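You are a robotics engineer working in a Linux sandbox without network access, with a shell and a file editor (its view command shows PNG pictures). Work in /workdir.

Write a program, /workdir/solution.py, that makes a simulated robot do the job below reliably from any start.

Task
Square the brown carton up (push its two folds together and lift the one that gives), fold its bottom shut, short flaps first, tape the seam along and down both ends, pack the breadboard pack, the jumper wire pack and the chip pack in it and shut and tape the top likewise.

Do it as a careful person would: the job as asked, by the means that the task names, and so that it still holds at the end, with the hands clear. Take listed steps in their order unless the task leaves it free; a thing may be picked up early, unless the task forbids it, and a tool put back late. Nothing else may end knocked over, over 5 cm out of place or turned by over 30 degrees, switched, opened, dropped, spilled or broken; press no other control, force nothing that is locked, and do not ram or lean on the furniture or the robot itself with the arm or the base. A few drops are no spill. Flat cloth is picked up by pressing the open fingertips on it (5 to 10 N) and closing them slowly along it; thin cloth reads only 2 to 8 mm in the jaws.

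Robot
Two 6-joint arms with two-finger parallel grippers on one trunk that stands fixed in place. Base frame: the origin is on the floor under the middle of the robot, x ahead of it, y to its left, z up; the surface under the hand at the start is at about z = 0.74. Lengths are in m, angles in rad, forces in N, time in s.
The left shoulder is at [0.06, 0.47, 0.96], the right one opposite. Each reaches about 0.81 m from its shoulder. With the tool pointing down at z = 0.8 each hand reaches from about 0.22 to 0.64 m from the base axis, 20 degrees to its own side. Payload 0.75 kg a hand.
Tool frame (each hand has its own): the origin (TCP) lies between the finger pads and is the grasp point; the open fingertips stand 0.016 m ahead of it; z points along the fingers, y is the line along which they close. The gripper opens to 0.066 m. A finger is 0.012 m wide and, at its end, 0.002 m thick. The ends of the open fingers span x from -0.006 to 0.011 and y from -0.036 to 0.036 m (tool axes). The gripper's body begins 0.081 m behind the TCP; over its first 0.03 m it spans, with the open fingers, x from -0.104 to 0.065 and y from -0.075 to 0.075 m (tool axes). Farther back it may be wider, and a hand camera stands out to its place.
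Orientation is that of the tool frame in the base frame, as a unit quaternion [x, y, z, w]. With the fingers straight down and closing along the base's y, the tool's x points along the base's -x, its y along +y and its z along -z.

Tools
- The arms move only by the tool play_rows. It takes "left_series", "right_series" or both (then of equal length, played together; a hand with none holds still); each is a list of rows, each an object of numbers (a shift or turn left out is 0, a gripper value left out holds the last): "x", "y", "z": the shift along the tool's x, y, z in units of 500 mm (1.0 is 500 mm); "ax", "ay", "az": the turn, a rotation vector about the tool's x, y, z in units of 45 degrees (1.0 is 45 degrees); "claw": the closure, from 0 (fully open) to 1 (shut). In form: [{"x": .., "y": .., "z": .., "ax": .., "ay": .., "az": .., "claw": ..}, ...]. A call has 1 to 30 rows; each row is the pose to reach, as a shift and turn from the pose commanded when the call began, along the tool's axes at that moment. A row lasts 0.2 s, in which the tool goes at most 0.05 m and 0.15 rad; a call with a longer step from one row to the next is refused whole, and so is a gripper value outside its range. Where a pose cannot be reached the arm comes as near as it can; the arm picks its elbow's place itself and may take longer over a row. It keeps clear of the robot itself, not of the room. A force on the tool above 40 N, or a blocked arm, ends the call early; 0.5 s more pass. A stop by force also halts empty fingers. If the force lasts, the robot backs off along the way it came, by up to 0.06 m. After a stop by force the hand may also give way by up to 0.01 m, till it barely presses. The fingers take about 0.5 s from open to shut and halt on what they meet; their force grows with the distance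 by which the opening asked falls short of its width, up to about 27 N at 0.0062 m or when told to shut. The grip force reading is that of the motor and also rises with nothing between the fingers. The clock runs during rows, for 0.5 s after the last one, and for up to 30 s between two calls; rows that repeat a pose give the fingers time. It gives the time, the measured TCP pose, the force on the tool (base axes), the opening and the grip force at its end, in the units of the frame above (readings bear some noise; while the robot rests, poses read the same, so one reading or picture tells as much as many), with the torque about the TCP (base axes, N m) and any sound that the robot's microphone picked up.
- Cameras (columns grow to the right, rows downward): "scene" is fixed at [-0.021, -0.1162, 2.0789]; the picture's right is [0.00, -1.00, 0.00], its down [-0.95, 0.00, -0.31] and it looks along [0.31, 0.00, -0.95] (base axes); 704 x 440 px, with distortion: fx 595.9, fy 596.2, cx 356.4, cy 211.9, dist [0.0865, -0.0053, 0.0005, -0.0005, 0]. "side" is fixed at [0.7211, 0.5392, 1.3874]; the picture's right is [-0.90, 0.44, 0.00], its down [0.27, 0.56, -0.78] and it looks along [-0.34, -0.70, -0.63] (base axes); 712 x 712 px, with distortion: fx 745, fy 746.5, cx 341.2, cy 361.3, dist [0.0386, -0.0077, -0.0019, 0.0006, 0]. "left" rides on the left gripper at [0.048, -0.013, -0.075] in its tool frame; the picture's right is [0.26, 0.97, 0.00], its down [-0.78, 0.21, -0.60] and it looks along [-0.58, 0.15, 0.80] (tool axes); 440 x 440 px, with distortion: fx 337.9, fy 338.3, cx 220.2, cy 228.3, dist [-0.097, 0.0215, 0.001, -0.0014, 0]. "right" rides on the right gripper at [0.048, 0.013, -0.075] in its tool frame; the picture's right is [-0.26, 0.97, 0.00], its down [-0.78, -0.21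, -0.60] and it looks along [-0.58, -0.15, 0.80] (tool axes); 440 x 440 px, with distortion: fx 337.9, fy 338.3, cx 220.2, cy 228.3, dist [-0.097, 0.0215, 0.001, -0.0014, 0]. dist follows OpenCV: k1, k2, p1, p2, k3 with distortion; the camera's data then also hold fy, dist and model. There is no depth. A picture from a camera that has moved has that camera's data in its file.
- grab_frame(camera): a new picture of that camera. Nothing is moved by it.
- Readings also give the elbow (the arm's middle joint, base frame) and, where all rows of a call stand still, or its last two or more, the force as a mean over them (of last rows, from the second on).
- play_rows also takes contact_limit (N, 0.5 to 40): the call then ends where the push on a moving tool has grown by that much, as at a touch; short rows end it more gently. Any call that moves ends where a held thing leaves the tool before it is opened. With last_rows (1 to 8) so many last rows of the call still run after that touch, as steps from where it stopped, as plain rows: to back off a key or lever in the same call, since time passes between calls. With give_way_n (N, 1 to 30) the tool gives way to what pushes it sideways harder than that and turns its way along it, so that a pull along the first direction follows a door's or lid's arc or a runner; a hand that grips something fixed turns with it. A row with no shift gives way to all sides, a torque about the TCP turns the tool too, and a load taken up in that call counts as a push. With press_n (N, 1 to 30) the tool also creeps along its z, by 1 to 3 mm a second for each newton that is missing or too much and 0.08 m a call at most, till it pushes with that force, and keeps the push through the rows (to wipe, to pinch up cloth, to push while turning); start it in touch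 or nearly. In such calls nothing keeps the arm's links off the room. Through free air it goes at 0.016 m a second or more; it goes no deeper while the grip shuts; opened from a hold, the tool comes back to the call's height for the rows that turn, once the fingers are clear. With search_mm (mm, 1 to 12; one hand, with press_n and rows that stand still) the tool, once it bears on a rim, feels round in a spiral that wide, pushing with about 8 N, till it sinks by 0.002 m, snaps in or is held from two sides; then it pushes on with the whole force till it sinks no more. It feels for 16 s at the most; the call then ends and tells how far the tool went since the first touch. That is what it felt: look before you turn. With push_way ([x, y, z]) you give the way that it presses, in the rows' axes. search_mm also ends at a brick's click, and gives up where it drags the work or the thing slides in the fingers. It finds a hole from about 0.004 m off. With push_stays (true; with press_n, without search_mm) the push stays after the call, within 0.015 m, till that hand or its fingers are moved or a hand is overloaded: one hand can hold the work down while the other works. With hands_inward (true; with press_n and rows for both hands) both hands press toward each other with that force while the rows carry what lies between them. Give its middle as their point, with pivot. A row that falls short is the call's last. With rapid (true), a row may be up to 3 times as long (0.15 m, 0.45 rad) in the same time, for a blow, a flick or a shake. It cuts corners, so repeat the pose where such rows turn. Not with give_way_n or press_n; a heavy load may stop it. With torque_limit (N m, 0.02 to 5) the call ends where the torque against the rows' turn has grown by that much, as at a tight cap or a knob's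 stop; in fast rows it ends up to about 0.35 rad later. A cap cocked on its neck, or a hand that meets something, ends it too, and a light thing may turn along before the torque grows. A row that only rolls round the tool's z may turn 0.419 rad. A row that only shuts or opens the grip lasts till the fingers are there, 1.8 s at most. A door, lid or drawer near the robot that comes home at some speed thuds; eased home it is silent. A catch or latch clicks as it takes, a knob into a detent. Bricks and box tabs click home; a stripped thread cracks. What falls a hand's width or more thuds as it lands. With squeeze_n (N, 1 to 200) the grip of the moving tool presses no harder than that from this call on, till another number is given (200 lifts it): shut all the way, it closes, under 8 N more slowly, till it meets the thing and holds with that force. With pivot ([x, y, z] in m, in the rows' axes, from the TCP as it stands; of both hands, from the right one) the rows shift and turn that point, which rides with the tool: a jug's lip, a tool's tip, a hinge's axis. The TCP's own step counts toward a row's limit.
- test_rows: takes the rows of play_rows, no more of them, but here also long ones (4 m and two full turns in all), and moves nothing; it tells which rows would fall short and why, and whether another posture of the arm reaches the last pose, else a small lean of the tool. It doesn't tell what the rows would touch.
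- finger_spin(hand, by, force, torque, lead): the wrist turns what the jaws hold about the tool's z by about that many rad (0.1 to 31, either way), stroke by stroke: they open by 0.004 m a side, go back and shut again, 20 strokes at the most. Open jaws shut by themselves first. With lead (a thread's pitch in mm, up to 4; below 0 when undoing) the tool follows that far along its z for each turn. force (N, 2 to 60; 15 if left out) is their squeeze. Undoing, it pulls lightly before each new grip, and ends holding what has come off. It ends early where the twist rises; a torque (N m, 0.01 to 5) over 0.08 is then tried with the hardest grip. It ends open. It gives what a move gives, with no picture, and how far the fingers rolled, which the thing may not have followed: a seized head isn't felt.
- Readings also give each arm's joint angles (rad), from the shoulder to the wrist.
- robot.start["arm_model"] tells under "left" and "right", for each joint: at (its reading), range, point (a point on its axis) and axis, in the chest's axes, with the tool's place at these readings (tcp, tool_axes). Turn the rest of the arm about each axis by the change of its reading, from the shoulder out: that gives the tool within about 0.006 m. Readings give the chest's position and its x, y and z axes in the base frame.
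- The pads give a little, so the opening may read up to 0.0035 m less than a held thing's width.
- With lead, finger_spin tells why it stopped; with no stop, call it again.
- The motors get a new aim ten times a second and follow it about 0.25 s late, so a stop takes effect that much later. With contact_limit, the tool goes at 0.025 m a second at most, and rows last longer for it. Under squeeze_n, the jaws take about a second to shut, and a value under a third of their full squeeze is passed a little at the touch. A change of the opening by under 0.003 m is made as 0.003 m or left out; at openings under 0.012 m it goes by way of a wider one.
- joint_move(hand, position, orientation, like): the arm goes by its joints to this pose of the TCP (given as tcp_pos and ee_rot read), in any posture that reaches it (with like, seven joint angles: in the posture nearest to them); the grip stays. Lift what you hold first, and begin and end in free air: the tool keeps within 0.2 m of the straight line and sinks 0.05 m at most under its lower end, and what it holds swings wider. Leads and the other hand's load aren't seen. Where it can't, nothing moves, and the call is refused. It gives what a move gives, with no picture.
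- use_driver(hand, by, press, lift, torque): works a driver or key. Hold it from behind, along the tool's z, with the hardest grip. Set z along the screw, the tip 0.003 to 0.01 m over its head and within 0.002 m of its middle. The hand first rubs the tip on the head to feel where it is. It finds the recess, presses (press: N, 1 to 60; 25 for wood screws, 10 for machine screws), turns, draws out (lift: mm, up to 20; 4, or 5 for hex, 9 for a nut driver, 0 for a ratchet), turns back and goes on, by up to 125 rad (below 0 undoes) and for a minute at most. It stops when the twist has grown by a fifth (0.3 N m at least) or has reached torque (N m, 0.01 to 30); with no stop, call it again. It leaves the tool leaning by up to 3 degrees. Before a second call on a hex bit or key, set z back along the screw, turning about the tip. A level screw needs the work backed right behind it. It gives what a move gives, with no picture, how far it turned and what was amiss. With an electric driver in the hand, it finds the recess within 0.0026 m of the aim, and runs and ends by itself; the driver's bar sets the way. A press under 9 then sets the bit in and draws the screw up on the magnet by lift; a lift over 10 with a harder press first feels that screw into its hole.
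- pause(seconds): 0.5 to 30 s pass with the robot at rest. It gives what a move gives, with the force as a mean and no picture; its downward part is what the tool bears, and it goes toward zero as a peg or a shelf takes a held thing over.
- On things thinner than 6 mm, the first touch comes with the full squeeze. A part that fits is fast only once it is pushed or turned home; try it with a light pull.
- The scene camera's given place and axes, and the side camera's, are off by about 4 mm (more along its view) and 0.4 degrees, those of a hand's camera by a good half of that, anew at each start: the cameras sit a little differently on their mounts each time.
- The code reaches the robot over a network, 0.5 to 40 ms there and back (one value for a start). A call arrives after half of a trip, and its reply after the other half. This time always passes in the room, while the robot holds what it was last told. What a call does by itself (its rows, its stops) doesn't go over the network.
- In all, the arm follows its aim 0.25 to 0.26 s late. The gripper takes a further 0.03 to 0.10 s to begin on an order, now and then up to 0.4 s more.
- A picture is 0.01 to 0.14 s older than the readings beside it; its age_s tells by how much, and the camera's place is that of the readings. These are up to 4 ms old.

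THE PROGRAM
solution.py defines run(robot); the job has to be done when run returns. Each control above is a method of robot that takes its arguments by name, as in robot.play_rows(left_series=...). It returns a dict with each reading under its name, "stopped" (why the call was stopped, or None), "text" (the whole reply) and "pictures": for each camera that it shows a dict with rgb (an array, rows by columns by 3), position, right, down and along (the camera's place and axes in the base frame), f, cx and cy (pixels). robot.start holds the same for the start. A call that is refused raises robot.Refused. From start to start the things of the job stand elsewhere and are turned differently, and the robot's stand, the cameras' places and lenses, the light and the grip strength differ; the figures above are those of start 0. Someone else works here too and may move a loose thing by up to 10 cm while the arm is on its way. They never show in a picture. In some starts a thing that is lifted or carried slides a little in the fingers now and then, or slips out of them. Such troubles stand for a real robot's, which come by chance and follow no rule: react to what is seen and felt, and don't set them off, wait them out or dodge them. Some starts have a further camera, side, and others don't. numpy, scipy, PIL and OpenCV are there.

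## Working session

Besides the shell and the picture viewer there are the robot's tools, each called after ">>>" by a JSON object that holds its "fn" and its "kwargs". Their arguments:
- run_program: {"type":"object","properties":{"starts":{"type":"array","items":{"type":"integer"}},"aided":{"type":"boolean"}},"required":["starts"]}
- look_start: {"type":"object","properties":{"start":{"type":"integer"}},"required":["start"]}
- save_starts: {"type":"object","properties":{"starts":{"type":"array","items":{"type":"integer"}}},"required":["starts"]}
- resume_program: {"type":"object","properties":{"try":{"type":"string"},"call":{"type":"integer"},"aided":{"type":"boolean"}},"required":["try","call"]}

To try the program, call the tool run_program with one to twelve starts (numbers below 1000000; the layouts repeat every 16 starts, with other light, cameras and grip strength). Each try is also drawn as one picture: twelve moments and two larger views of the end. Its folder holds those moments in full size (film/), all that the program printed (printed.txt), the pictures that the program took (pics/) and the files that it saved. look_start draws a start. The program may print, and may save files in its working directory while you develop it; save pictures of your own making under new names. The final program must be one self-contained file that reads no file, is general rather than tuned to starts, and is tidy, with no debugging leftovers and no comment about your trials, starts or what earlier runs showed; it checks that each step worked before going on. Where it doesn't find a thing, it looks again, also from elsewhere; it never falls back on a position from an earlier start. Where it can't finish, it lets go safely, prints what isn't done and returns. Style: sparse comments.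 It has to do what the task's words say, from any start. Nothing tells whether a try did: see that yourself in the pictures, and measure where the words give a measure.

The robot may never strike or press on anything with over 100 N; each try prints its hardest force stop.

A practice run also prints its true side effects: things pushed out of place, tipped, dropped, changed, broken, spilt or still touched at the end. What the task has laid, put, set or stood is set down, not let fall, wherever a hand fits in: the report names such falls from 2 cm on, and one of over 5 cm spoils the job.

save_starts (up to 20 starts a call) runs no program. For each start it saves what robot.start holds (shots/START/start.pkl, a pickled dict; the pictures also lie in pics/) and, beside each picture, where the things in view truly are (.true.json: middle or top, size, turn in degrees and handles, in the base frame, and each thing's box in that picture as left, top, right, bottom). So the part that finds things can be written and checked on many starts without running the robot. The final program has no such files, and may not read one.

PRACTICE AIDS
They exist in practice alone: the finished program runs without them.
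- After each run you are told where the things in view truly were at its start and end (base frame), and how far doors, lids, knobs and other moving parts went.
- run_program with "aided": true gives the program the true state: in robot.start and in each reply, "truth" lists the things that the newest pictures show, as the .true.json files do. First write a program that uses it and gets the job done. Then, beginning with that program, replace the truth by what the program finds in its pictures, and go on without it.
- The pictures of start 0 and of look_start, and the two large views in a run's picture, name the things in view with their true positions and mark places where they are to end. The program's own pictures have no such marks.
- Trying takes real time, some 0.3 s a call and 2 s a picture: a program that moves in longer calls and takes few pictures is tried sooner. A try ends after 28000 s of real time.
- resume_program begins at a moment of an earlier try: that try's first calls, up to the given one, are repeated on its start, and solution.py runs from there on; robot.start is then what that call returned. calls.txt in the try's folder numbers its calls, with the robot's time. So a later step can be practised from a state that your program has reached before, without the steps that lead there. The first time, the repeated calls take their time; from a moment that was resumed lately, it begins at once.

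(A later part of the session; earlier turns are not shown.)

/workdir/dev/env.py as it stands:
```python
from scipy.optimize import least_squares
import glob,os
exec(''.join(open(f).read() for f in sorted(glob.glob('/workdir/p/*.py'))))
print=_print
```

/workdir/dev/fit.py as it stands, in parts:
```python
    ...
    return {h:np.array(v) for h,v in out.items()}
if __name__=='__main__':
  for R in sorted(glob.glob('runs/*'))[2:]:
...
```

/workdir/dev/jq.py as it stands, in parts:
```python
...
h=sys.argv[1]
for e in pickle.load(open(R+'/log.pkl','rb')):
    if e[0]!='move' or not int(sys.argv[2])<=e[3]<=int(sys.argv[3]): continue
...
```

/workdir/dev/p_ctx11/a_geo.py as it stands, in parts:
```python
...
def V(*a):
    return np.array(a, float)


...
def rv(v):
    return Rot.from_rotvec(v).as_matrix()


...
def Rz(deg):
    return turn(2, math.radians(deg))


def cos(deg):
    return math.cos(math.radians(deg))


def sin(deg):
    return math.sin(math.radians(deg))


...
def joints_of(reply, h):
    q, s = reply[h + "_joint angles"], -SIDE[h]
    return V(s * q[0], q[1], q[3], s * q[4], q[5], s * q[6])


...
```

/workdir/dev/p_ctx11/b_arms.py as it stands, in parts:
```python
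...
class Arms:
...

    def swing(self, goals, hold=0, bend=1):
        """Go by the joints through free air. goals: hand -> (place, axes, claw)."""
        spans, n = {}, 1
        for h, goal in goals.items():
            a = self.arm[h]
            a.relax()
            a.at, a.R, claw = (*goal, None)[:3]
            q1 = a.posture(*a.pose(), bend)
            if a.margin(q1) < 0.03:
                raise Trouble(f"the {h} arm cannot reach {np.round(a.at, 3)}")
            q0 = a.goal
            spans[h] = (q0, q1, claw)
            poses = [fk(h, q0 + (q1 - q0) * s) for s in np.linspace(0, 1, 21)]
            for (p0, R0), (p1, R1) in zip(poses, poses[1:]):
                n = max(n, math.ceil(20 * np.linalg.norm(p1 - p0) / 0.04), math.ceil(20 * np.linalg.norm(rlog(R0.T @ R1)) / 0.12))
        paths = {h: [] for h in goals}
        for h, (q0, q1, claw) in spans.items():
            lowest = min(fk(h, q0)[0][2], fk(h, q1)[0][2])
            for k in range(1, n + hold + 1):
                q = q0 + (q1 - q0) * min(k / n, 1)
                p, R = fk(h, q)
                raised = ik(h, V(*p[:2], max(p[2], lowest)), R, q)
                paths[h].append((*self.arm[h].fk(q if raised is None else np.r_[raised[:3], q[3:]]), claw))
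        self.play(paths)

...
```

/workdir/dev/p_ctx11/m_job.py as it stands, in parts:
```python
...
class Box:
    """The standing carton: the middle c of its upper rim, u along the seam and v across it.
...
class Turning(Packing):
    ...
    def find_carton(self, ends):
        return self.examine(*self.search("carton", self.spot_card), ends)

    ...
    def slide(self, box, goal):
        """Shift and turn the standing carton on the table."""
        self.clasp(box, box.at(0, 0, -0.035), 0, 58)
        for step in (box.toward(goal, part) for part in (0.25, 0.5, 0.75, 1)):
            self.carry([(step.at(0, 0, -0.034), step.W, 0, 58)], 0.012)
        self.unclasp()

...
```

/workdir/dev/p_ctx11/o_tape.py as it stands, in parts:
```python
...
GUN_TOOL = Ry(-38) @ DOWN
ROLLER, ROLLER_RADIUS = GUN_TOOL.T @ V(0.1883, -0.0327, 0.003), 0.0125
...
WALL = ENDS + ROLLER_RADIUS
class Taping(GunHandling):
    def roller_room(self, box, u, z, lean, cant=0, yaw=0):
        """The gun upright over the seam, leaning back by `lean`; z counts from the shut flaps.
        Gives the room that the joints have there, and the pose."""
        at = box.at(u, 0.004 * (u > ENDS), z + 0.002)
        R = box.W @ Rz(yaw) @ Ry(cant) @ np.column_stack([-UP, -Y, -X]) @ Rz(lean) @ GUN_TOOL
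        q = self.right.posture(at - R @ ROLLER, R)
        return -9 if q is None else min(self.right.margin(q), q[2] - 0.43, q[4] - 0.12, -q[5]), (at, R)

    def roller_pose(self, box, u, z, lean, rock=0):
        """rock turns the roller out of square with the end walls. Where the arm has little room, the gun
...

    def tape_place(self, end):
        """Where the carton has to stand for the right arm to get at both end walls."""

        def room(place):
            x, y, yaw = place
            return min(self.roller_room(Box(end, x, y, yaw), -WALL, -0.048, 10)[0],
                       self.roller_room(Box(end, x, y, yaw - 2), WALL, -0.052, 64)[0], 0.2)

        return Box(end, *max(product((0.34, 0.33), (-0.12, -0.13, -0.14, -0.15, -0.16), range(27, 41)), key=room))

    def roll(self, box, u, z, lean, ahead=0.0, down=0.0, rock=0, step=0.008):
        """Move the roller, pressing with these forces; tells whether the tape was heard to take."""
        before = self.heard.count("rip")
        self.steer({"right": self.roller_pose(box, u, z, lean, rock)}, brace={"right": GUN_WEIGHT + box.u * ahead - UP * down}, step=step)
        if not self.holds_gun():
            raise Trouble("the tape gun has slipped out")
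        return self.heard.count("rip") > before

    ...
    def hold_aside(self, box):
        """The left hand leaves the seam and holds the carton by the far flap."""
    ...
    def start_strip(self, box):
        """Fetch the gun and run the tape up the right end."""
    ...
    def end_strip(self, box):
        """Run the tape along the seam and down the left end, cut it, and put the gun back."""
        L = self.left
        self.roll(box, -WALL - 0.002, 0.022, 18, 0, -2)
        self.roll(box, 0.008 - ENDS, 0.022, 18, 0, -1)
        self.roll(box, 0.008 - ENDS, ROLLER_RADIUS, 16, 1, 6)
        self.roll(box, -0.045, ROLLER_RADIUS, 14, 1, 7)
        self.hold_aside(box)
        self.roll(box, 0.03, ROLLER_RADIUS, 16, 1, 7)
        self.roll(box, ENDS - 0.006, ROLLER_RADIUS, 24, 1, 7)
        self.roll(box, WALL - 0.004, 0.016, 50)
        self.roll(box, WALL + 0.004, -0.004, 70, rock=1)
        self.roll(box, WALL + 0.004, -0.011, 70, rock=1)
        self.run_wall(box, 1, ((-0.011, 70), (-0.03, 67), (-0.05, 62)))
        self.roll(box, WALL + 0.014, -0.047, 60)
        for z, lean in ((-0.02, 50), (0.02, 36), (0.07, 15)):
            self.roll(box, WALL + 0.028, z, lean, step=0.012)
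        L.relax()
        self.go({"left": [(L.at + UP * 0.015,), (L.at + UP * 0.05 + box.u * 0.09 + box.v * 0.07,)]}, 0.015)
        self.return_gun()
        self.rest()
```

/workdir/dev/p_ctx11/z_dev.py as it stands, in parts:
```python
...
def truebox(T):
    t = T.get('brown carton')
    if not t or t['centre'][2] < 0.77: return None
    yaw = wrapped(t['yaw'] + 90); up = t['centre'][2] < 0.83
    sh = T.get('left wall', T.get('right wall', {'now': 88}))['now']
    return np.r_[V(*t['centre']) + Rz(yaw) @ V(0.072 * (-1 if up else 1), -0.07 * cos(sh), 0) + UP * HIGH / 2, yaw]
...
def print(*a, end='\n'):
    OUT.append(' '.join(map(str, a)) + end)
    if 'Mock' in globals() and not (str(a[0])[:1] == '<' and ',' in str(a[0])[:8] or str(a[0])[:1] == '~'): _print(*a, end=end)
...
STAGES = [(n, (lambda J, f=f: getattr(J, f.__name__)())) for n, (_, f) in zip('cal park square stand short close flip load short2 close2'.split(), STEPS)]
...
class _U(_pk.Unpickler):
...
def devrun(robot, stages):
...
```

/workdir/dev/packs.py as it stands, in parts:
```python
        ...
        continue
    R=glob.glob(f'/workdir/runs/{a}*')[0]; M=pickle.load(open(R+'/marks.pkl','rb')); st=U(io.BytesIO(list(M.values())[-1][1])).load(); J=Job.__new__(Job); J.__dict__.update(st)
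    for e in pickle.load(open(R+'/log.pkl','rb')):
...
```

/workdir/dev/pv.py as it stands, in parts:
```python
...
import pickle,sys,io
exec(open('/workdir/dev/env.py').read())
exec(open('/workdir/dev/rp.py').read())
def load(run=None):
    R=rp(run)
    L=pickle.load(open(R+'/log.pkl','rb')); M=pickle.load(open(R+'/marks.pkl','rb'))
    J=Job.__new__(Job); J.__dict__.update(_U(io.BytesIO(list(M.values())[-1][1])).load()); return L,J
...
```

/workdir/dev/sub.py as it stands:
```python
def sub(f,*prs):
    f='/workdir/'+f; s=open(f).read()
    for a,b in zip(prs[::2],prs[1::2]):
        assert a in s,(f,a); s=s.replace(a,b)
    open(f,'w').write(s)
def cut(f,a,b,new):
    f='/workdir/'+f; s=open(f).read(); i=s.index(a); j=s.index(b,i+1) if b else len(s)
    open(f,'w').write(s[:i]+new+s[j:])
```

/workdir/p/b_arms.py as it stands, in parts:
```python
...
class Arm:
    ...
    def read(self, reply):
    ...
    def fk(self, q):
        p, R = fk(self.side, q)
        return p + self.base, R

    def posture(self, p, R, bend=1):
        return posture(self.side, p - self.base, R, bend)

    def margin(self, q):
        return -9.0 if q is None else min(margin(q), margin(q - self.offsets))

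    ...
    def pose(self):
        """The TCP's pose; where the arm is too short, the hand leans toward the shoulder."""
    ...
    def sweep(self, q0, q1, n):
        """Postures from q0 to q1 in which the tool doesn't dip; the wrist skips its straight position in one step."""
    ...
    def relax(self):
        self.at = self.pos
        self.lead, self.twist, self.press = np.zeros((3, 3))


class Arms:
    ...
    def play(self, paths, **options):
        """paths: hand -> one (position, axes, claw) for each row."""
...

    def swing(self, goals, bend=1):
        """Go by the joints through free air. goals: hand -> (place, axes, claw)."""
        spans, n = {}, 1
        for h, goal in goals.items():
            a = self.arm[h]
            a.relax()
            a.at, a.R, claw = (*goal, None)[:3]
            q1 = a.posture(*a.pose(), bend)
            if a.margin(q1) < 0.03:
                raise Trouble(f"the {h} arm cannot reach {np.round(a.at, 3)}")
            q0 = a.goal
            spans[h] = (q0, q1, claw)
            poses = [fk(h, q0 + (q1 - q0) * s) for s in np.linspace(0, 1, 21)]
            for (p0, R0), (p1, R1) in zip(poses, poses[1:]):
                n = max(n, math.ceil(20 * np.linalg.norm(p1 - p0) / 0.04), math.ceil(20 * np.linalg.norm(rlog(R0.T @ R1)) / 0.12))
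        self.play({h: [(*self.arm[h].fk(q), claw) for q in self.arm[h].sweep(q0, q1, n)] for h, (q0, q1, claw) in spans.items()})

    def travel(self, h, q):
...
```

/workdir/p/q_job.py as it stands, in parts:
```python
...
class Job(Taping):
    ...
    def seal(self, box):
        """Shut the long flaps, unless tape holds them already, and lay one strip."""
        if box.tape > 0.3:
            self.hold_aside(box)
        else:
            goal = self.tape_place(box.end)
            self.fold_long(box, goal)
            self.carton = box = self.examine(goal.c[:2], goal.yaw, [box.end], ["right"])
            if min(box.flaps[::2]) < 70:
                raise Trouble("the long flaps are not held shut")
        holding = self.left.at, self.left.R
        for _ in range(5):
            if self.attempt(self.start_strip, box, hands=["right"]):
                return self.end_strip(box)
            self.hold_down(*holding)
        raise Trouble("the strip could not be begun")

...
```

```bash
cd /workdir && python3 - <<'EOF'
exec(open('dev/sub.py').read())
sub('p/b_arms.py','def swing(self, goals, bend=1):','def swing(self, goals, hold=0, bend=1):',
'''        self.play({h: [(*self.arm[h].fk(q), claw) for q in self.arm[h].sweep(q0, q1, n)] for h, (q0, q1, claw) in spans.items()})
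''','''        paths = {h: [(*self.arm[h].fk(q), claw) for q in self.arm[h].sweep(q0, q1, n)] for h, (q0, q1, claw) in spans.items()}
        self.play({h: path + path[-1:] * hold for h, path in paths.items()})
''')
EOF
cat > /tmp/t1.py <<'EOF'
exec(open('/workdir/dev/pv.py').read())
for run in ('72.24','72.20','72.25','72.26','72.23'):
    L,J=load(run)
    for end in ('bottom','top'):
        g=J.tape_place(end); print(run,end,g.c[:2],g.yaw)
        for dx,dy,dyaw in ((0,0,0),(.005,.02,-8),(0.005,0,-2),(0,.01,0),(0,.02,0),(0,0,-5),(0,0,-10),(0.01,0,0),(0.02,0,0),(-.01,0,0),(0,-.01,0),(0,-.02,0),(0,0,5)):
            b=Box(end,g.c[0]+dx,g.c[1]+dy,g.yaw+dyaw); b.shear=92
            room=min(J.roller_room(b,-WALL,-0.048,10)[0],J.roller_room(b,WALL,-0.052,64)[0])
            ms=[]
            for u,z,lean,rock in ((-WALL-.03,-.049,18,0),(-WALL+.01,-.048,10,1),(-WALL+.01,-.048,10,-1),(WALL-.004,.016,50,0),(WALL+.004,-.004,70,1),(WALL+.004,-.011,70,1),(WALL,-.05,62,1),(WALL+.028,-.02,50,0)):
                a=copy.copy(J.right); a.relax(); a.tip=ROLLER; a.at,a.R=J.roller_pose(b,u,z,lean,rock); p,R=a.pose(); q=a.posture(p,R); ms.append(a.margin(q))
            print(f'   {dx*1e3:.0f},{dy*1e3:.0f},{dyaw}: room {room:.2f} min {min(ms):.2f}@{np.argmin(ms)}',end='')
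        print()
    if run=='72.20': break
EOF
python3 /tmp/t1.py
```

```text
72.24 bottom [ 0.34 -0.12] 36
   0,0,0: room 0.23 min 0.18@1   5,20,-8: room -9.00 min 0.15@5   5,0,-2: room 0.22 min 0.20@5   0,10,0: room 0.22 min 0.19@1   0,20,0: room 0.14 min 0.21@5   0,0,-5: room -0.03 min 0.24@6   0,0,-10: room -9.00 min 0.16@5   10,0,0: room 0.18 min 0.19@1   20,0,0: room 0.13 min 0.12@1   -10,0,0: room 0.27 min 0.18@1   0,-10,0: room 0.16 min 0.17@1   0,-20,0: room 0.09 min 0.13@1   0,0,5: room -3.13 min 0.15@0
72.24 top [ 0.33 -0.16] 30
   0,0,0: room 0.14 min 0.21@5   5,20,-8: room -9.00 min 0.05@5   5,0,-2: room 0.16 min 0.16@5   0,10,0: room 0.16 min 0.16@5   0,20,0: room 0.11 min 0.15@4   0,0,-5: room 0.07 min 0.16@4   0,0,-10: room -9.00 min 0.15@6   10,0,0: room 0.12 min 0.22@5   20,0,0: room 0.11 min 0.22@5   -10,0,0: room 0.17 min 0.21@5   0,-10,0: room 0.12 min 0.26@5   0,-20,0: room 0.10 min 0.24@1   0,0,5: room 0.04 min 0.11@1
72.20 bottom [ 0.34 -0.12] 37
   0,0,0: room 0.22 min 0.17@1   5,20,-8: room -9.00 min 0.14@5   5,0,-2: room 0.23 min 0.22@1   0,10,0: room 0.23 min 0.18@1   0,20,0: room 0.16 min 0.19@5   0,0,-5: room 0.04 min 0.25@4   0,0,-10: room -9.00 min 0.15@5   10,0,0: room 0.17 min 0.18@1   20,0,0: room 0.12 min 0.10@1   -10,0,0: room 0.27 min 0.17@1   0,-10,0: room 0.16 min 0.16@1   0,-20,0: room 0.08 min 0.11@1   0,0,5: room -3.12 min 0.14@1
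72.20 top [ 0.33 -0.16] 30
   0,0,0: room 0.16 min 0.19@5   5,20,-8: room -9.00 min 0.04@5   5,0,-2: room 0.14 min 0.18@5   0,10,0: room 0.14 min 0.18@5   0,20,0: room 0.08 min 0.16@5   0,0,-5: room 0.04 min 0.17@5   0,0,-10: room -9.00 min 0.14@5   10,0,0: room 0.14 min 0.20@5   20,0,0: room 0.12 min 0.20@5   -10,0,0: room 0.18 min 0.18@5   0,-10,0: room 0.14 min 0.24@5   0,-20,0: room 0.11 min 0.28@5   0,0,5: room 0.05 min 0.12@1
```

```bash
cd /workdir && python3 - <<'EOF'
exec(open('dev/sub.py').read())
cut('p/o_tape.py','    def tape_place','    def roll(','''    def tape_room(self, box):
        turned = Box(box.end, *box.c[:2], box.yaw - 2)
        return min(self.roller_room(box, -WALL, -0.048, 10)[0], self.roller_room(turned, WALL, -0.052, 64)[0], 0.2)

    def tape_place(self, end):
        """Where the carton has to stand for the right arm to get at both end walls."""
        places = product((0.34, 0.33), (-0.12, -0.13, -0.14, -0.15, -0.16), range(27, 41))
        return max((Box(end, *place) for place in places), key=self.tape_room)

''')
sub('p/q_job.py','''        if box.tape > 0.3:
            self.hold_aside(box)
        else:
            goal = self.tape_place(box.end)
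''','''        goal = self.tape_place(box.end)
        if box.tape > 0.3:
            if self.tape_room(box) < 0:
                return self.slide(box, goal)
            self.hold_aside(box)
        else:
''')
sub('p/o_tape.py','''        for z, lean in ((-0.02, 50), (0.02, 36), (0.07, 15)):
            self.roll(box, WALL + 0.028, z, lean, step=0.012)
''','''        for z, lean, step in ((-0.02, 50, 0.006), (0.02, 36, 0.009), (0.07, 15, 0.012)):
            self.roll(box, WALL + 0.028, z, lean, step=step)
''')
EOF
cat > dev/x9.py <<'EOF'
def sl(J):
    b=J.carton; g=J.tape_place(b.end); off=Box(b.end,g.c[0]+0.005,g.c[1]+0.02,g.yaw-8)
    J.slide(b,off); J.slide(off,g)
S=dict(STAGES)
def run(robot): devrun(robot,STAGES[:6]+[('sl',sl)]+STAGES[6:]+[('sl2',sl)])
EOF
sed -n 60,140p dev/mock.py | cut -c1-260; timeout 500 python3 dev/mock.py dev/x9.py 6,3 fast | tail
```

```text
        elif w>s.r[h+'_width']:
            k=s.held.pop(h)[0]
            if k in PACKS and s.obj[k][0][1]>0.25: s.obj[k][0][2]=BENCH+PACKS[k][1][2]/2
        if h not in s.held: s.r[h+'_width']=max(w,0.0037*(s.stage.startswith('long')))
    def play_rows(s,**kw):
        S={h:(kw[h+'_series'],*s.P[h]) for h in HANDS if kw.get(h+'_series')}; n=len(next(iter(S.values()))[0]); assert n<=30; s.calls+=1
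        for i in range(n):
            for h,(rows,p0,R0) in S.items():
                r=rows[i]; p=p0+R0@V(*[r.get(k,0) for k in 'xyz'])*0.5; R=R0@rv(V(*[r.get('a'+k,0) for k in 'xyz'])*math.pi/4)
                assert np.linalg.norm(p-s.P[h][0])<0.0501; s.set(h,p,R)
                if 'claw' in r: s.claw(h,r['claw'])
            if 'fast' not in sys.argv: s.check()
        s.r['time_s']+=0.5+0.2*n; s.r['heard']='rip, rip' if s.stage.endswith('strip') else None
        return dict(s.r)
    def joint_move(s,hand,position,orientation,like=None):
        q0,q1=joints_of(s.r,hand),joints_of({hand+'_joint angles':like},hand); s.calls+=1
        for t in np.linspace(0.05,1,20):
            q=q0+(q1-q0)*t; s.set(hand,*fk(hand,q),q)
            if 'fast' not in sys.argv: s.check()
        return dict(s.r)
    def pause(s,seconds): return dict(s.r)
    def grab_frame(s,camera):
        s.pics+=1; d=dict(s.start['pictures'][camera]); d['dist']=[0]*5; A=np.column_stack([d[k] for k in('right','down','along')]); e=V(*d['position'])
        if camera in HANDS:
            p0,R0=fk(camera,joints_of(s.start,camera)); p,R=s.P[camera]; A=R@R0.T@A; e=p+R@R0.T@(e-p0)
            d.update(position=e,right=A[:,0],down=A[:,1],along=A[:,2]); p1,R1=s.true(camera); A=R1@R.T@A; e=p1+R1@R.T@(e-p)
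        im=np.full(d['rgb'].shape,(60,56,48),np.uint8); H,Wd=im.shape[:2]; u,v=np.meshgrid(np.arange(Wd),np.arange(H)); ray=np.dstack([(u-d['cx'])/d['f'],(v-d['cy'])/d['fy'],u*0+1])@A.T
        for kind,z,lo,hi in (('table',TABLE,(0.2,-0.64),(0.9,s.edge)),('bench',BENCH,(0.22,s.edge+0.05),(0.47,1.2))):
            P=e[:2]+ray[...,:2]*((z-e[2])/np.minimum(ray[...,2:],-1e-3)); im[((P>lo)&(P<hi)).all(-1)]=col(kind)
        parts=[(col('card',140),b) for b in carton(*s.obj['box'],s.shear,**s.flaps)]+[(col(PACKS[k][0],50),block(*s.obj[k],PACKS[k][1])) for k in PACKS]
        parts+=[(col(k,60),s.obj['gun'][0]+(b[0]-UP*0.769)@s.obj['gun'][1].T) for k,b in Gun(0,0,0).model().items()]
        for c,b in sorted(parts,key=lambda t:-np.linalg.norm(t[1].mean(0)-e)):
            l=(b-e)@A
            if l[:,2].min()>0.02: cv2.fillConvexPoly(im,cv2.convexHull(np.round((l[:,:2]/l[:,2:]*(d['f'],d['fy'])+(d['cx'],d['cy']))*16).astype(np.int32)),c,cv2.LINE_8,4)
        d['rgb']=im; return dict(pictures={camera:d},truth=[])
SAG*=0; RUB*=0; STIFF*=1e3
_read=Arm.read
def read(a,r): _read(a,r); a.push=getattr(a,'pressed',np.zeros(3))
Arm.read=read
def feel(J,hands,way=-UP,force=5,far=0.04,step=0):
    J.go({h:(J.arm[h].at+way*(0.012 if far>0.03 else 0.004),) for h in hands}); return {h:J.arm[h].pos for h in hands}
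Arms.feel=feel
_swing=Arms.swing
def swing(J,*a,**k): M.swing=1; _swing(J,*a,**k); M.swing=0
Arms.swing=swing
def hook(name,after=None,before=None):
    if not hasattr(Job,name): return
    old=getattr(Job,name)
    def new(J,*a,**k):
        M.J=J; keep=M.stage; M.stage=name.replace('fold_','') if name not in('drag','carry','travel') else keep
        if before: before(J,*a,**k)
        r=old(J,*a,**k)
        if after: after(J,*a,**k)
        M.stage=keep; return r
    setattr(Job,name,new)
def cal(J):
    M.J=J
    for h,a in J.arm.items(): J.errors[h][:6]=a.offsets=M.off[h]; a.base=J.base_shift(h,J.errors[h]); a.read(J.reply); J.travel(h,a.posture(REST[h],DOWN))
Job.calibrate=cal
exec(open('/workdir/dev/hooks.py').read())
for n in map(int,sys.argv[2].split(',')) if sys.argv[2]!='all' else range(16):
    M=Mock(n); o=io.StringIO(); t0=time.time()
    with contextlib.redirect_stdout(o): run(M)
    o=o.getvalue(); print(n,f"t={M.r['time_s']:.0f} calls {M.calls} pics {M.pics}",*[l for l in o.splitlines() if l.startswith(('EXC','Not','!!'))],' '.join(f'{k}={v*(100 if k[-3:] in("ing","lim","ump") else 1000):.0f}@{n}' for k,(v,n) in M.warn.items()))
    if 'v' in sys.argv: print(o)
6 t=814 calls 498 pics 99 Not 340,-120 34 Not 330,-160 29 
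3 t=814 calls 490 pics 98 Not 340,-150 28 Not 330,-160 27 
```

```bash
cd /workdir && (timeout 560 python3 dev/mock.py dev/x9.py 6,3 | tail); cat dev/x8.py; grep -n "== close\|<gun@" runs/072_start21/dev.txt | head
```

```text
6 t=814 calls 498 pics 99 Not 340,-120 34 Not 330,-160 29 clear_table:lplatform=-6@44 clear_table:lchip=-0@45 long:lbox=1@189 long:rbox=-1@190 end_strip:hands=8@255 load2:lbox=-2@393 long2:lbox=1@478 long2:rbox=-1@482 end_strip2:hands=9@547 slide2:lplatform=7@570
3 t=814 calls 490 pics 98 Not 340,-150 28 Not 330,-160 27 long:lbox=1@180 long:rbox=-1@181 end_strip:hands=8@246 load2:lbox=-2@387 long2:lbox=1@469 long2:rbox=-1@473 end_strip2:hands=9@538 slide2:lplatform=7@561
def probe(J):
    b=J.carton
    def at(u,z,v,th):
        p,R=J.roller_pose(b,u,z,10); return p+b.v*v,Rz(th)@R
    for z,tests in TESTS:
        for v,th in tests:
            J.steer({'right':at(-WALL-0.007,z,v/1e3,th)},brace={'right':GUN_WEIGHT},step=0.008); J.steer({'right':()},brace={'right':GUN_WEIGHT})
            n=J.heard.count('rip'); got=None
            for d in (0,3,6,9):
                J.steer({'right':at(-WALL+d/1e3,z,v/1e3,th)},brace={'right':GUN_WEIGHT+b.u*4},step=0.008)
                if J.heard.count('rip')>n: got=d; break
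            print(f'z{z} v{v} th{th} ->',got,end=' '); gtell(J,b,0,z,10)
            J.steer({'right':at(-WALL-0.007,z,v/1e3,th)},brace={'right':GUN_WEIGHT},step=0.008)
            if got is not None: break
TESTS=[(-0.026,[(7,2),(7,-10),(7,-6),(0,-4)]),(-0.046,[(-10,-11),(-10,4),(-10,0),(0,-4)]),(-0.008,[(-9,4),(-9,0),(0,-4),(0,-8)])]
def run(robot): devrun(robot,[('probe',probe)])
19:== close 225
22:<gun@266> ('521,-409', 'y29 s1') true 494,-435,769 y28 t0 err 0,-1
35:<gun@307> ('527,-411', 'y30 s1') true 500,-437,769 y30 t0 err 1,-2
48:<gun@349> ('528,-409', 'y29 s1') true 500,-435,769 y29 t0 err 1,-2
61:<gun@388> ('525,-410', 'y32 s1') true 499,-437,769 y32 t0 err 0,-2
74:<gun@430> ('527,-408', 'y29 s1') true 500,-434,769 y29 t0 err 0,-2
93:<gun@510> ('534,-407', 'y28 s1') true 507,-433,769 y28 t0 err 0,-2
106:<gun@550> ('525,-411', 'y30 s1') true 499,-437,769 y30 t0 err 1,-2
119:<gun@592> ('528,-408', 'y29 s1') true 501,-434,769 y29 t0 err 1,-1
132:<gun@634> ('529,-409', 'y29 s1') true 502,-435,769 y28 t0 err 1,-2
```

```bash
cd /workdir && sed -n 19,24p runs/072_start21/dev.txt | cut -c1-200; cat > dev/x8.py <<'EOF'
def strip(J):
    b=J.carton; J.start_strip(b); J.end_strip(b); J.find_carton([b.end])
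def run(robot): devrun(robot,[('strip',strip)])
EOF
python3 -c "
import pickle;print([k for k in pickle.load(open('/workdir/runs/072_start21/marks.pkl','rb')) if k.isdigit() and 255<int(k)<270])"; ./mk dev/x8.py 72.21 261 strip
```

```text
== close 225
    90,90,90,90:1021 39,80,36,80:1248 4,70,-3,70:1379 36,75,-3,75:1470 n537 0.97
[bottom] 347,-121 y34 s94 90,90,90,90 T0.00 err -1,2,0 <@263> bbf=90 btf=4 fbf=90 ftf=-2 lbf=90 lw=87 rbf=90 | 287,-160,861 y-56 t90 
<gun@266> ('521,-409', 'y29 s1') true 494,-435,769 y28 t0 err 0,-1
<-146,-49,18@281> ro 8,-152,-42 sl 0,1,0 e 6,-4,11 P -0,-1,3 | 0,-1,-1 34
<-124,-48,11@282> ro -1,-123,-52 sl -1,0,-1 e -0,-0,-0 P -4,-2,4 | 0,-1,-1 34
['256', '257', '258', '259', '260', '262', '265', '267', '268']Traceback (most recent call last):
  File "/workdir/./mk", line 6, in <module>
    exec(open('/workdir/dev/rp.py').read()); R=rp(a[1]); n,st=pickle.load(open(R+'/marks.pkl','rb'))[a[2]]
                                                              ~~~~~~~~~~~~~~~~~~~~~~~~~~~~~~~~~~~~~~^^^^^^
KeyError: '261'
```

```bash
cd /workdir && ./mk dev/x8.py 72.21 265 strip
```

```text
resume 072_start21 265
```

>>> {"fn": "resume_program", "kwargs": {"try": "072_start21", "call": 265, "aided": true}}

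```text
start 21: the program ran to its end; ended at 410 s after 27 calls; force stops 0; side effects: kit carton back bottom is still touched; kit carton front bottom is still touched; kit gun is still touched; picture: runs/075_start21/film.png
truly, at the start (base frame, m): brown carton middle [0.49, -0.099, 0.742], turned -86.0 degrees; breadboard pack middle [0.521, 0.138, 0.75], turned -119.0 degrees; brown carton inside top [0.445, -0.103, 0.813], turned -86.0 degrees; jumper wire pack middle [0.341, 0.159, 0.753], turned 166.0 degrees; chip pack middle [0.329, 0.044, 0.752], turned -71.0 degrees; brown carton back bottom flap middle [0.414, -0.245, 0.751], turned to 0.0 degrees (shut 90.0, open 0.0); brown carton back wall middle [0.5, -0.239, 0.751], turned to 178.0 degrees (shut 90.0, open 0.0); brown carton front bottom flap middle [0.404, -0.106, 0.742], turned to 0.0 degrees (shut 90.0, open 0.0); brown carton left bottom flap middle [0.405, -0.076, 0.748], turned to 0.0 degrees (shut 90.0, open 0.0); brown carton back top flap middle [0.586, -0.232, 0.751], turned to 0.0 degrees (shut 90.0, open 0.0); brown carton left wall middle [0.487, -0.069, 0.748], turned to 2.0 degrees (shut 90.0, open 0.0); red tape gun middle [0.494, -0.435, 0.769], turned 28.0 degrees; brown carton front top flap middle [0.576, -0.093, 0.742], turned to 0.0 degrees (shut 90.0, open 0.0); brown carton left top flap middle [0.57, -0.063, 0.748], turned to 0.0 degrees (shut 90.0, open 0.0)
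truly, at the end (base frame, m): brown carton middle [0.287, -0.159, 0.861], turned -56.0 degrees; breadboard pack middle [0.377, 0.561, 0.81], turned -180.0 degrees; brown carton inside top [0.347, -0.119, 0.906], turned -56.0 degrees; jumper wire pack middle [0.374, 0.477, 0.813], turned 180.0 degrees; chip pack middle [0.373, 0.391, 0.812], turned 1.0 degrees; brown carton left bottom flap middle [0.31, -0.067, 0.908], turned to 90.0 degrees (shut 90.0, open 0.0); brown carton front bottom flap middle [0.317, -0.139, 0.912], turned to 90.3 degrees (shut 90.0, open 0.0); brown carton back bottom flap middle [0.38, -0.103, 0.912], turned to 90.3 degrees (shut 90.0, open 0.0); red tape gun middle [0.422, -0.236, 1.105], turned -48.0 degrees; brown carton left wall middle [0.292, -0.037, 0.861], turned to 87.5 degrees (shut 90.0, open 0.0); brown carton back wall middle [0.41, -0.083, 0.861], turned to 92.5 degrees (shut 90.0, open 0.0); brown carton right bottom flap middle [0.387, -0.175, 0.908], turned to 90.0 degrees (shut 90.0, open 0.0); brown carton left top flap middle [0.292, -0.037, 0.779], turned to 0.0 degrees (shut 90.0, open 0.0); brown carton right wall middle [0.406, -0.206, 0.861], turned to 87.5 degrees (shut 90.0, open 0.0); brown carton front top flap middle [0.286, -0.16, 0.775], turned to -2.7 degrees (shut 90.0, open 0.0); brown carton back top flap middle [0.408, -0.085, 0.775], turned to 4.1 degrees (shut 90.0, open 0.0)
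truly, parts that move: brown carton back bottom flap turns from 90 (shut) to 0 (open) degrees: 0 at the start, -0.4 to 90.3 on the way, 90.3 at the end; brown carton back wall turns from 90 (shut) to 0 (open) degrees: 178 at the start, 45 to 178 on the way, 92.5 at the end; brown carton front bottom flap turns from 90 (shut) to 0 (open) degrees: 0 at the start, -0.6 to 90.3 on the way, 90.3 at the end; brown carton left bottom flap turns from 90 (shut) to 0 (open) degrees: 0 at the start, 0 to 135.8 on the way, 90 at the end; brown carton back top flap turns from 90 (shut) to 0 (open) degrees: 0 at the start, -1 to 4.1 on the way, 4.1 at the end; brown carton left wall turns from 90 (shut) to 0 (open) degrees: 2 at the start, 2 to 135 on the way, 87.5 at the end; brown carton front top flap turns from 90 (shut) to 0 (open) degrees: 0 at the start, -2.7 to 6.9 on the way, -2.7 at the end; brown carton left top flap turns from 90 (shut) to 0 (open) degrees: 0 at the start, 0 to 0 on the way, 0 at the end
EXC Trouble('the tape does not take') [('strip', 1916), ('start_strip', 1630)] call 292
```

```bash
cd /workdir; cat $(ls -d runs/* | tail -1)/dev.txt | cut -c1-200
```

```text
== strip 265
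<gun@268> ('521,-409', 'y29 s1') true 494,-435,769 y28 t0 err 1,-1
<-146,-49,18@281> ro 1,-151,-44 sl -0,0,0 e 4,-3,7 P 0,-0,2 | 0,-1,-1 34
<-124,-48,11@282> ro -1,-125,-48 sl -0,-0,-0 e 3,0,3 P 2,1,5 | 0,-1,-1 34
<-116,-48,10@283> ro -3,-118,-50 sl -1,0,0 e -0,1,-0 P -1,4,3 | 0,-1,-1 34
<-114,-48,10@284> ro 0,-118,-51 sl -2,1,2 e -0,5,-1 P -3,4,3 | 0,-1,-1 34
<-111,-48,10@285> ro -0,-118,-49 sl -2,1,3 e 1,2,1 P 3,3,5 | 0,-1,-1 34
<-109,-48,10@286> ro 4,-119,-51 sl 0,2,3 e 1,1,-1 P -3,2,5 | 0,-1,-1 34
<-106,-48,10@287> ro 2,-119,-51 sl -0,2,3 e 1,-1,1 P 3,4,5 | 0,-1,-1 34
<-104,-48,10@288> ro 8,-118,-51 sl 1,3,4 e 1,0,-0 P -3,3,3 | 0,-1,-1 34
<-101,-48,10@289> ro 7,-119,-51 sl 1,4,4 e -1,-0,0 P 2,5,6 | 0,-1,-1 34
<-99,-48,10@290> ro 8,-119,-51 sl 0,3,5 e -0,-2,0 P -3,4,3 | 0,-1,-1 34
<-146,-40,18@291> ro 10,-156,-45 sl 1,4,2 e -1,-3,-2 P -3,-0,3 | 0,-1,-1 34
EXC Trouble('the tape does not take') [('strip', 1916), ('start_strip', 1630)] call 292
```

```bash
cd /workdir && cat runs/073_start21/dev.txt runs/074_start21/dev.txt | cut -c1-160; grep -n "TESTS=" runs/073_start21/solution.py; cat dev/stick.py
```

```text
== probe 282
~z-0.048 v0 th0 -> 0 <0,-48,10@285> ro 1,-118,-50 sl 1,1,1 e -0,2,0 P 2,5,5 | 0,-1,-1 34
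z-0.028 v0 th0 -> None <0,-28,10@292> ro 2,-117,-30 sl 0,0,2 e 2,-1,1 P 1,5,4 | 0,-1,-1 34
z-0.028 v-10 th-10 -> None <0,-28,10@299> ro -4,-119,-33 sl 2,3,3 e 0,-0,-0 P 3,4,4 | 0,-1,-1 34
z-0.028 v10 th-10 -> None <0,-28,10@306> ro 20,-119,-32 sl 1,4,2 e 1,-2,1 P 2,4,3 | 0,-1,-1 34
z-0.028 v0 th-4 -> None <0,-28,10@313> ro 15,-118,-32 sl 2,4,2 e 2,-0,2 P 1,4,3 | 0,-1,-1 34
z-0.028 v-8 th0 -> None <0,-28,10@320> ro 8,-117,-33 sl 3,5,2 e 1,-1,1 P -1,4,4 | 0,-1,-1 34
z-0.009 v0 th0 -> None <0,-9,10@327> ro 16,-118,-13 sl 1,4,2 e 3,-1,2 P -0,3,2 | 1,-2,-1 34
z-0.009 v14 th-4 -> None <0,-9,10@334> ro 29,-119,-13 sl 3,5,3 e 1,-0,2 P 3,3,6 | 1,-2,-1 34
z-0.009 v8 th-4 -> None <0,-9,10@341> ro 22,-117,-14 sl 2,5,2 e 0,0,1 P 2,5,4 | 2,-1,-1 34
z-0.009 v0 th-4 -> None <0,-9,10@348> ro 15,-117,-14 sl 2,5,2 e -0,-0,1 P 3,5,6 | 2,-1,-1 34
~z-0.009 v0 th-8 -> 0 <0,-9,10@352> ro 13,-118,-16 sl 2,5,2 e -0,8,0 P 1,3,4 | 2,-1,-1 34
== probe 282
z-0.026 v7 th2 -> None <0,-26,10@288> ro 8,-120,-32 sl -0,1,3 e -2,-0,-2 P -0,5,5 | 0,-1,-1 34
~z-0.026 v7 th-10 -> 0 <0,-26,10@292> ro 10,-120,-31 sl 2,2,2 e -0,4,0 P 2,5,4 | 0,-1,-1 34
snapz-0.046 v-10 th-11 -> None <0,-46,10@299> ro 0,-118,-49 sl 2,3,2 e 1,-1,2 P 1,5,4 | 0,-1,-1 34
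EXC Trouble('the right arm cannot reach [ 0.41  -0.227  1.057]') [('probe', 1898), ('steer', 324), ('go', 315), ('play', 266), ('order', 217)] call 300
1906:TESTS=[(-0.048,[(0,0),(8,0),(-8,4),(-8,0),(0,-4),(0,-8)]),(-0.028,[(0,0),(-10,-10),(10,-10),(0,-4),(-8,0)]),(-0.009,[(0,0),(14,-4),(8,-4),(0,-4),(0,-8),(-8,0)])]
import re,glob,sys
for f in sorted(sum([glob.glob(f'/workdir/runs/{int(a):03d}_*/dev.txt') for a in sys.argv[1:]],[])):
    L=open(f).read().split('\n'); sh=None; out=[]
    for i,l in enumerate(L):
        m=re.match(r'\[(\w+)\] \S+ y(\S+) s(\d+).*err (\S+).*lw=(\d+)',l)
        if m: sh=(m[1][0],int(m[3]),180-int(m[5]))
        if l.startswith('<-124,-48'):
            k=next((k for k in range(1,8) if L[i+k].startswith('~<') and ',-48,' in L[i+k]),None)
            j=i+(k or 3); m=re.search(r'ro (\S+?),.* sl (\S+?),',L[j])
            up=''.join('~' if L[j+d][0]=='~' else '.' for d in (2,3)) if k else ''
            e=next((d for d in range(j,min(j+25,len(L))) if '<120,-11' in L[d]),None) if k else None
            end=e and next((d for d in range(1,8) if '~' in L[e+d].split('<')[0]),None)
            out.append(f'{sh} k={k}{up} v{m and m[1]} slx{m and m[2]} end={end}')
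    print(f.split('/')[-2],*out[:4],sep='\n   ')
```

```bash
cd /workdir && cat > dev/wall.py <<'EOF'
import sys; exec(open('/workdir/dev/env.py').read())
import glob,pickle,builtins
from scipy.optimize import least_squares
def gunpose(g,axes):
    c=V(*g['centre']); hd=V(*g['handles'][0])-c; R0=axes@GUN_TOOL.T; y=math.radians(g['yaw'])
    def res(x):
        G=rv(x)@R0
        return np.r_[(G@V(-0.0935,-0.0175,0)-hd)/0.0005,(math.degrees(math.acos(np.clip(G[2,2],-1,1)))-g['tilt'])/0.4,(G[1,0]*math.cos(y)-G[0,0]*math.sin(y))/0.01,x/0.2]
    G=rv(least_squares(res,np.zeros(3)).x)@R0; return c+G@V(0.141,-0.05,0),G,R0
def rows(R):
    L=pickle.load(open(R+'/log.pkl','rb')); M=pickle.load(open(R+'/marks.pkl','rb'))
    J=_U(_io.BytesIO(list(M.values())[-1][1])).load(); off=J['arm']['right'].offsets
    for e in L:
        if e[0]!='move': continue
        r=e[2]; T={t['name'].replace('brown carton ',''):t for t in r.get('truth',[])}; g=T.get('red tape gun')
        if not g or g['centre'][2]<0.79 or 'brown carton' not in T or truebox(T) is None: continue
        tb=truebox(T); W=Rz(tb[3]); axes=fk('right',joints_of(r,'right')+off)[1]; ro,G,R0=gunpose(g,axes)
        v,u,z=W.T@(ro-tb[:3]); z-=0.002
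        if abs(abs(u)-WALL)>0.006 or z>0: continue
        sh=T.get('left wall',T.get('right wall',{'now':88}))['now']; ax=W.T@G[:,2]; ax*=np.sign(ax[0]); a0=W.T@R0[:,2]; a0*=np.sign(a0[0])
        yield e[3],'b' if tb[2]>0.88 else 't',u,v,z,math.degrees(math.atan2(ax[1],ax[0])),math.degrees(math.atan2(a0[1],a0[0])),math.degrees(math.asin(ax[2])),sh,(r.get('heard') or '').count('rip'),-(W.T@V(*r['right_contact_force']))
if __name__=='__main__':
  for a in sys.argv[1:]:
    for R in sorted(glob.glob(f'/workdir/runs/{a}*')):
        builtins.print(R[-11:])
        for n,end,u,v,z,yaw,yaw0,cant,sh,rip,P in rows(R): builtins.print(f"  {n} {end} u{u*1e3:.1f} v{v*1e3:.0f} z{z*1e3:.0f} yaw {yaw:.1f} ({yaw0:.1f}) cant {cant:.1f} lw{sh:.1f} P{P[1]:.0f} {'RIP'*rip}")
EOF
python3 dev/wall.py 075 074 073
```

```text
075_start21
  283 b u-116.5 v-3 z-49 yaw -7.4 (-8.8) cant -0.1 lw87.5 P4 
  284 b u-117.1 v0 z-51 yaw 2.9 (1.1) cant 1.0 lw87.5 P4 
  285 b u-117.3 v-0 z-49 yaw -5.7 (-8.4) cant 1.0 lw87.5 P3 
  286 b u-117.9 v5 z-51 yaw 1.0 (0.7) cant 2.0 lw87.5 P2 
  287 b u-117.5 v2 z-50 yaw -7.4 (-8.0) cant 2.1 lw87.5 P4 
  288 b u-116.9 v8 z-50 yaw 0.4 (0.7) cant 3.0 lw87.5 P3 
  289 b u-117.6 v7 z-50 yaw -8.3 (-7.8) cant 4.0 lw87.5 P5 
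  290 b u-117.4 v8 z-50 yaw 0.8 (0.4) cant 3.0 lw87.5 P4 
074_start21
  283 b u-120.1 v3 z-31 yaw 4.6 (2.3) cant 0.0 lw87.5 P-1 
  285 b u-117.0 v9 z-28 yaw 1.3 (2.0) cant 1.0 lw87.5 P5 
  286 b u-117.9 v10 z-28 yaw 1.7 (1.9) cant 0.9 lw87.5 P4 
  287 b u-118.0 v9 z-30 yaw 2.1 (2.2) cant 0.9 lw87.5 P5 
  288 b u-118.7 v8 z-31 yaw 2.4 (2.1) cant 0.9 lw87.5 P5 
  292 b u-118.5 v10 z-30 yaw -11.8 (-10.0) cant 2.0 lw87.5 P5 RIP
  296 b u-116.0 v-6 z-51 yaw -10.5 (-11.0) cant 2.0 lw87.5 P4 
  297 b u-118.8 v-4 z-49 yaw -11.2 (-11.2) cant 2.9 lw87.5 P3 
  298 b u-119.1 v-3 z-51 yaw -11.8 (-10.9) cant 2.9 lw87.5 P4 
  299 b u-117.3 v0 z-49 yaw -11.2 (-10.3) cant 3.9 lw87.5 P5 
073_start21
  283 b u-121.4 v1 z-52 yaw -1.5 (0.2) cant 1.0 lw87.5 P-1 
  284 b u-120.2 v-3 z-52 yaw 2.0 (0.3) cant 0.1 lw87.5 P-1 
  285 b u-116.5 v1 z-50 yaw -1.5 (-0.4) cant 1.0 lw87.5 P5 RIP
  288 b u-121.4 v-2 z-31 yaw 1.0 (0.2) cant 0.1 lw87.5 P-0 
  289 b u-115.0 v1 z-30 yaw -0.1 (-0.1) cant 0.9 lw87.5 P5 
  290 b u-115.9 v2 z-28 yaw 0.4 (-0.2) cant 1.0 lw87.5 P4 
  291 b u-116.3 v3 z-31 yaw -0.5 (0.1) cant 1.0 lw87.5 P4 
  292 b u-116.1 v2 z-30 yaw -0.1 (0.2) cant 1.0 lw87.5 P5 
  296 b u-116.0 v-7 z-31 yaw -9.3 (-9.9) cant 0.9 lw87.5 P4 
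  297 b u-118.0 v-8 z-31 yaw -7.8 (-9.6) cant 1.0 lw87.5 P4 
  298 b u-117.9 v-7 z-33 yaw -9.5 (-10.0) cant 2.0 lw87.5 P4 
  299 b u-118.1 v-4 z-33 yaw -11.0 (-9.9) cant 3.0 lw87.5 P4 
  303 b u-118.2 v23 z-33 yaw -10.9 (-10.2) cant 4.0 lw87.5 P4 
  304 b u-118.8 v22 z-31 yaw -8.6 (-9.8) cant 4.0 lw87.5 P3 
  305 b u-118.0 v21 z-32 yaw -10.7 (-10.2) cant 4.0 lw87.5 P5 
  306 b u-118.1 v20 z-32 yaw -9.9 (-9.7) cant 4.0 lw87.5 P4 
  310 b u-117.5 v14 z-33 yaw -3.8 (-4.0) cant 4.9 lw87.5 P3 
  311 b u-115.1 v14 z-31 yaw -4.7 (-4.2) cant 5.0 lw87.5 P3 
  312 b u-116.9 v14 z-32 yaw -3.9 (-4.4) cant 4.9 lw87.5 P4 
  313 b u-117.3 v15 z-31 yaw -4.7 (-3.8) cant 5.0 lw87.5 P4 
  317 b u-116.0 v6 z-33 yaw -1.5 (0.0) cant 5.0 lw87.5 P3 
  318 b u-115.7 v7 z-32 yaw -0.0 (0.2) cant 5.0 lw87.5 P4 
  319 b u-114.7 v8 z-32 yaw -1.0 (-0.2) cant 4.9 lw87.5 P5 
  320 b u-116.0 v8 z-32 yaw -1.7 (0.1) cant 4.9 lw87.5 P4 
  324 b u-117.0 v15 z-15 yaw -2.4 (-0.2) cant 5.0 lw87.5 P4 
  325 b u-116.9 v15 z-14 yaw -1.1 (-0.2) cant 5.0 lw87.5 P4 
  326 b u-118.1 v15 z-13 yaw -0.5 (0.0) cant 5.0 lw87.5 P3 
  327 b u-115.8 v15 z-12 yaw -0.5 (-0.0) cant 5.0 lw87.5 P3 
  331 b u-117.1 v28 z-14 yaw -6.1 (-4.2) cant 5.0 lw87.5 P3 
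  332 b u-117.3 v28 z-13 yaw -5.4 (-4.1) cant 5.0 lw87.5 P3 
  333 b u-117.3 v28 z-13 yaw -6.2 (-4.0) cant 5.0 lw87.5 P4 
  334 b u-117.5 v28 z-13 yaw -5.4 (-3.6) cant 5.0 lw87.5 P3 
  338 b u-115.9 v19 z-16 yaw -3.9 (-4.2) cant 4.9 lw87.5 P3 
  339 b u-115.9 v21 z-14 yaw -3.2 (-3.9) cant 4.9 lw87.5 P3 
  340 b u-116.9 v21 z-13 yaw -3.9 (-3.8) cant 4.9 lw87.5 P4 
  341 b u-116.3 v20 z-13 yaw -4.6 (-3.4) cant 4.9 lw87.5 P5 
  345 b u-117.5 v13 z-14 yaw -4.7 (-4.1) cant 5.1 lw87.5 P3 
  346 b u-117.2 v13 z-14 yaw -5.3 (-3.7) cant 5.1 lw87.5 P3 
  347 b u-116.3 v14 z-14 yaw -3.9 (-3.7) cant 5.0 lw87.5 P4 
  348 b u-116.2 v13 z-13 yaw -4.6 (-3.8) cant 4.9 lw87.5 P5 
  352 b u-117.4 v12 z-16 yaw -9.9 (-8.4) cant 5.0 lw87.5 P3 RIP
```

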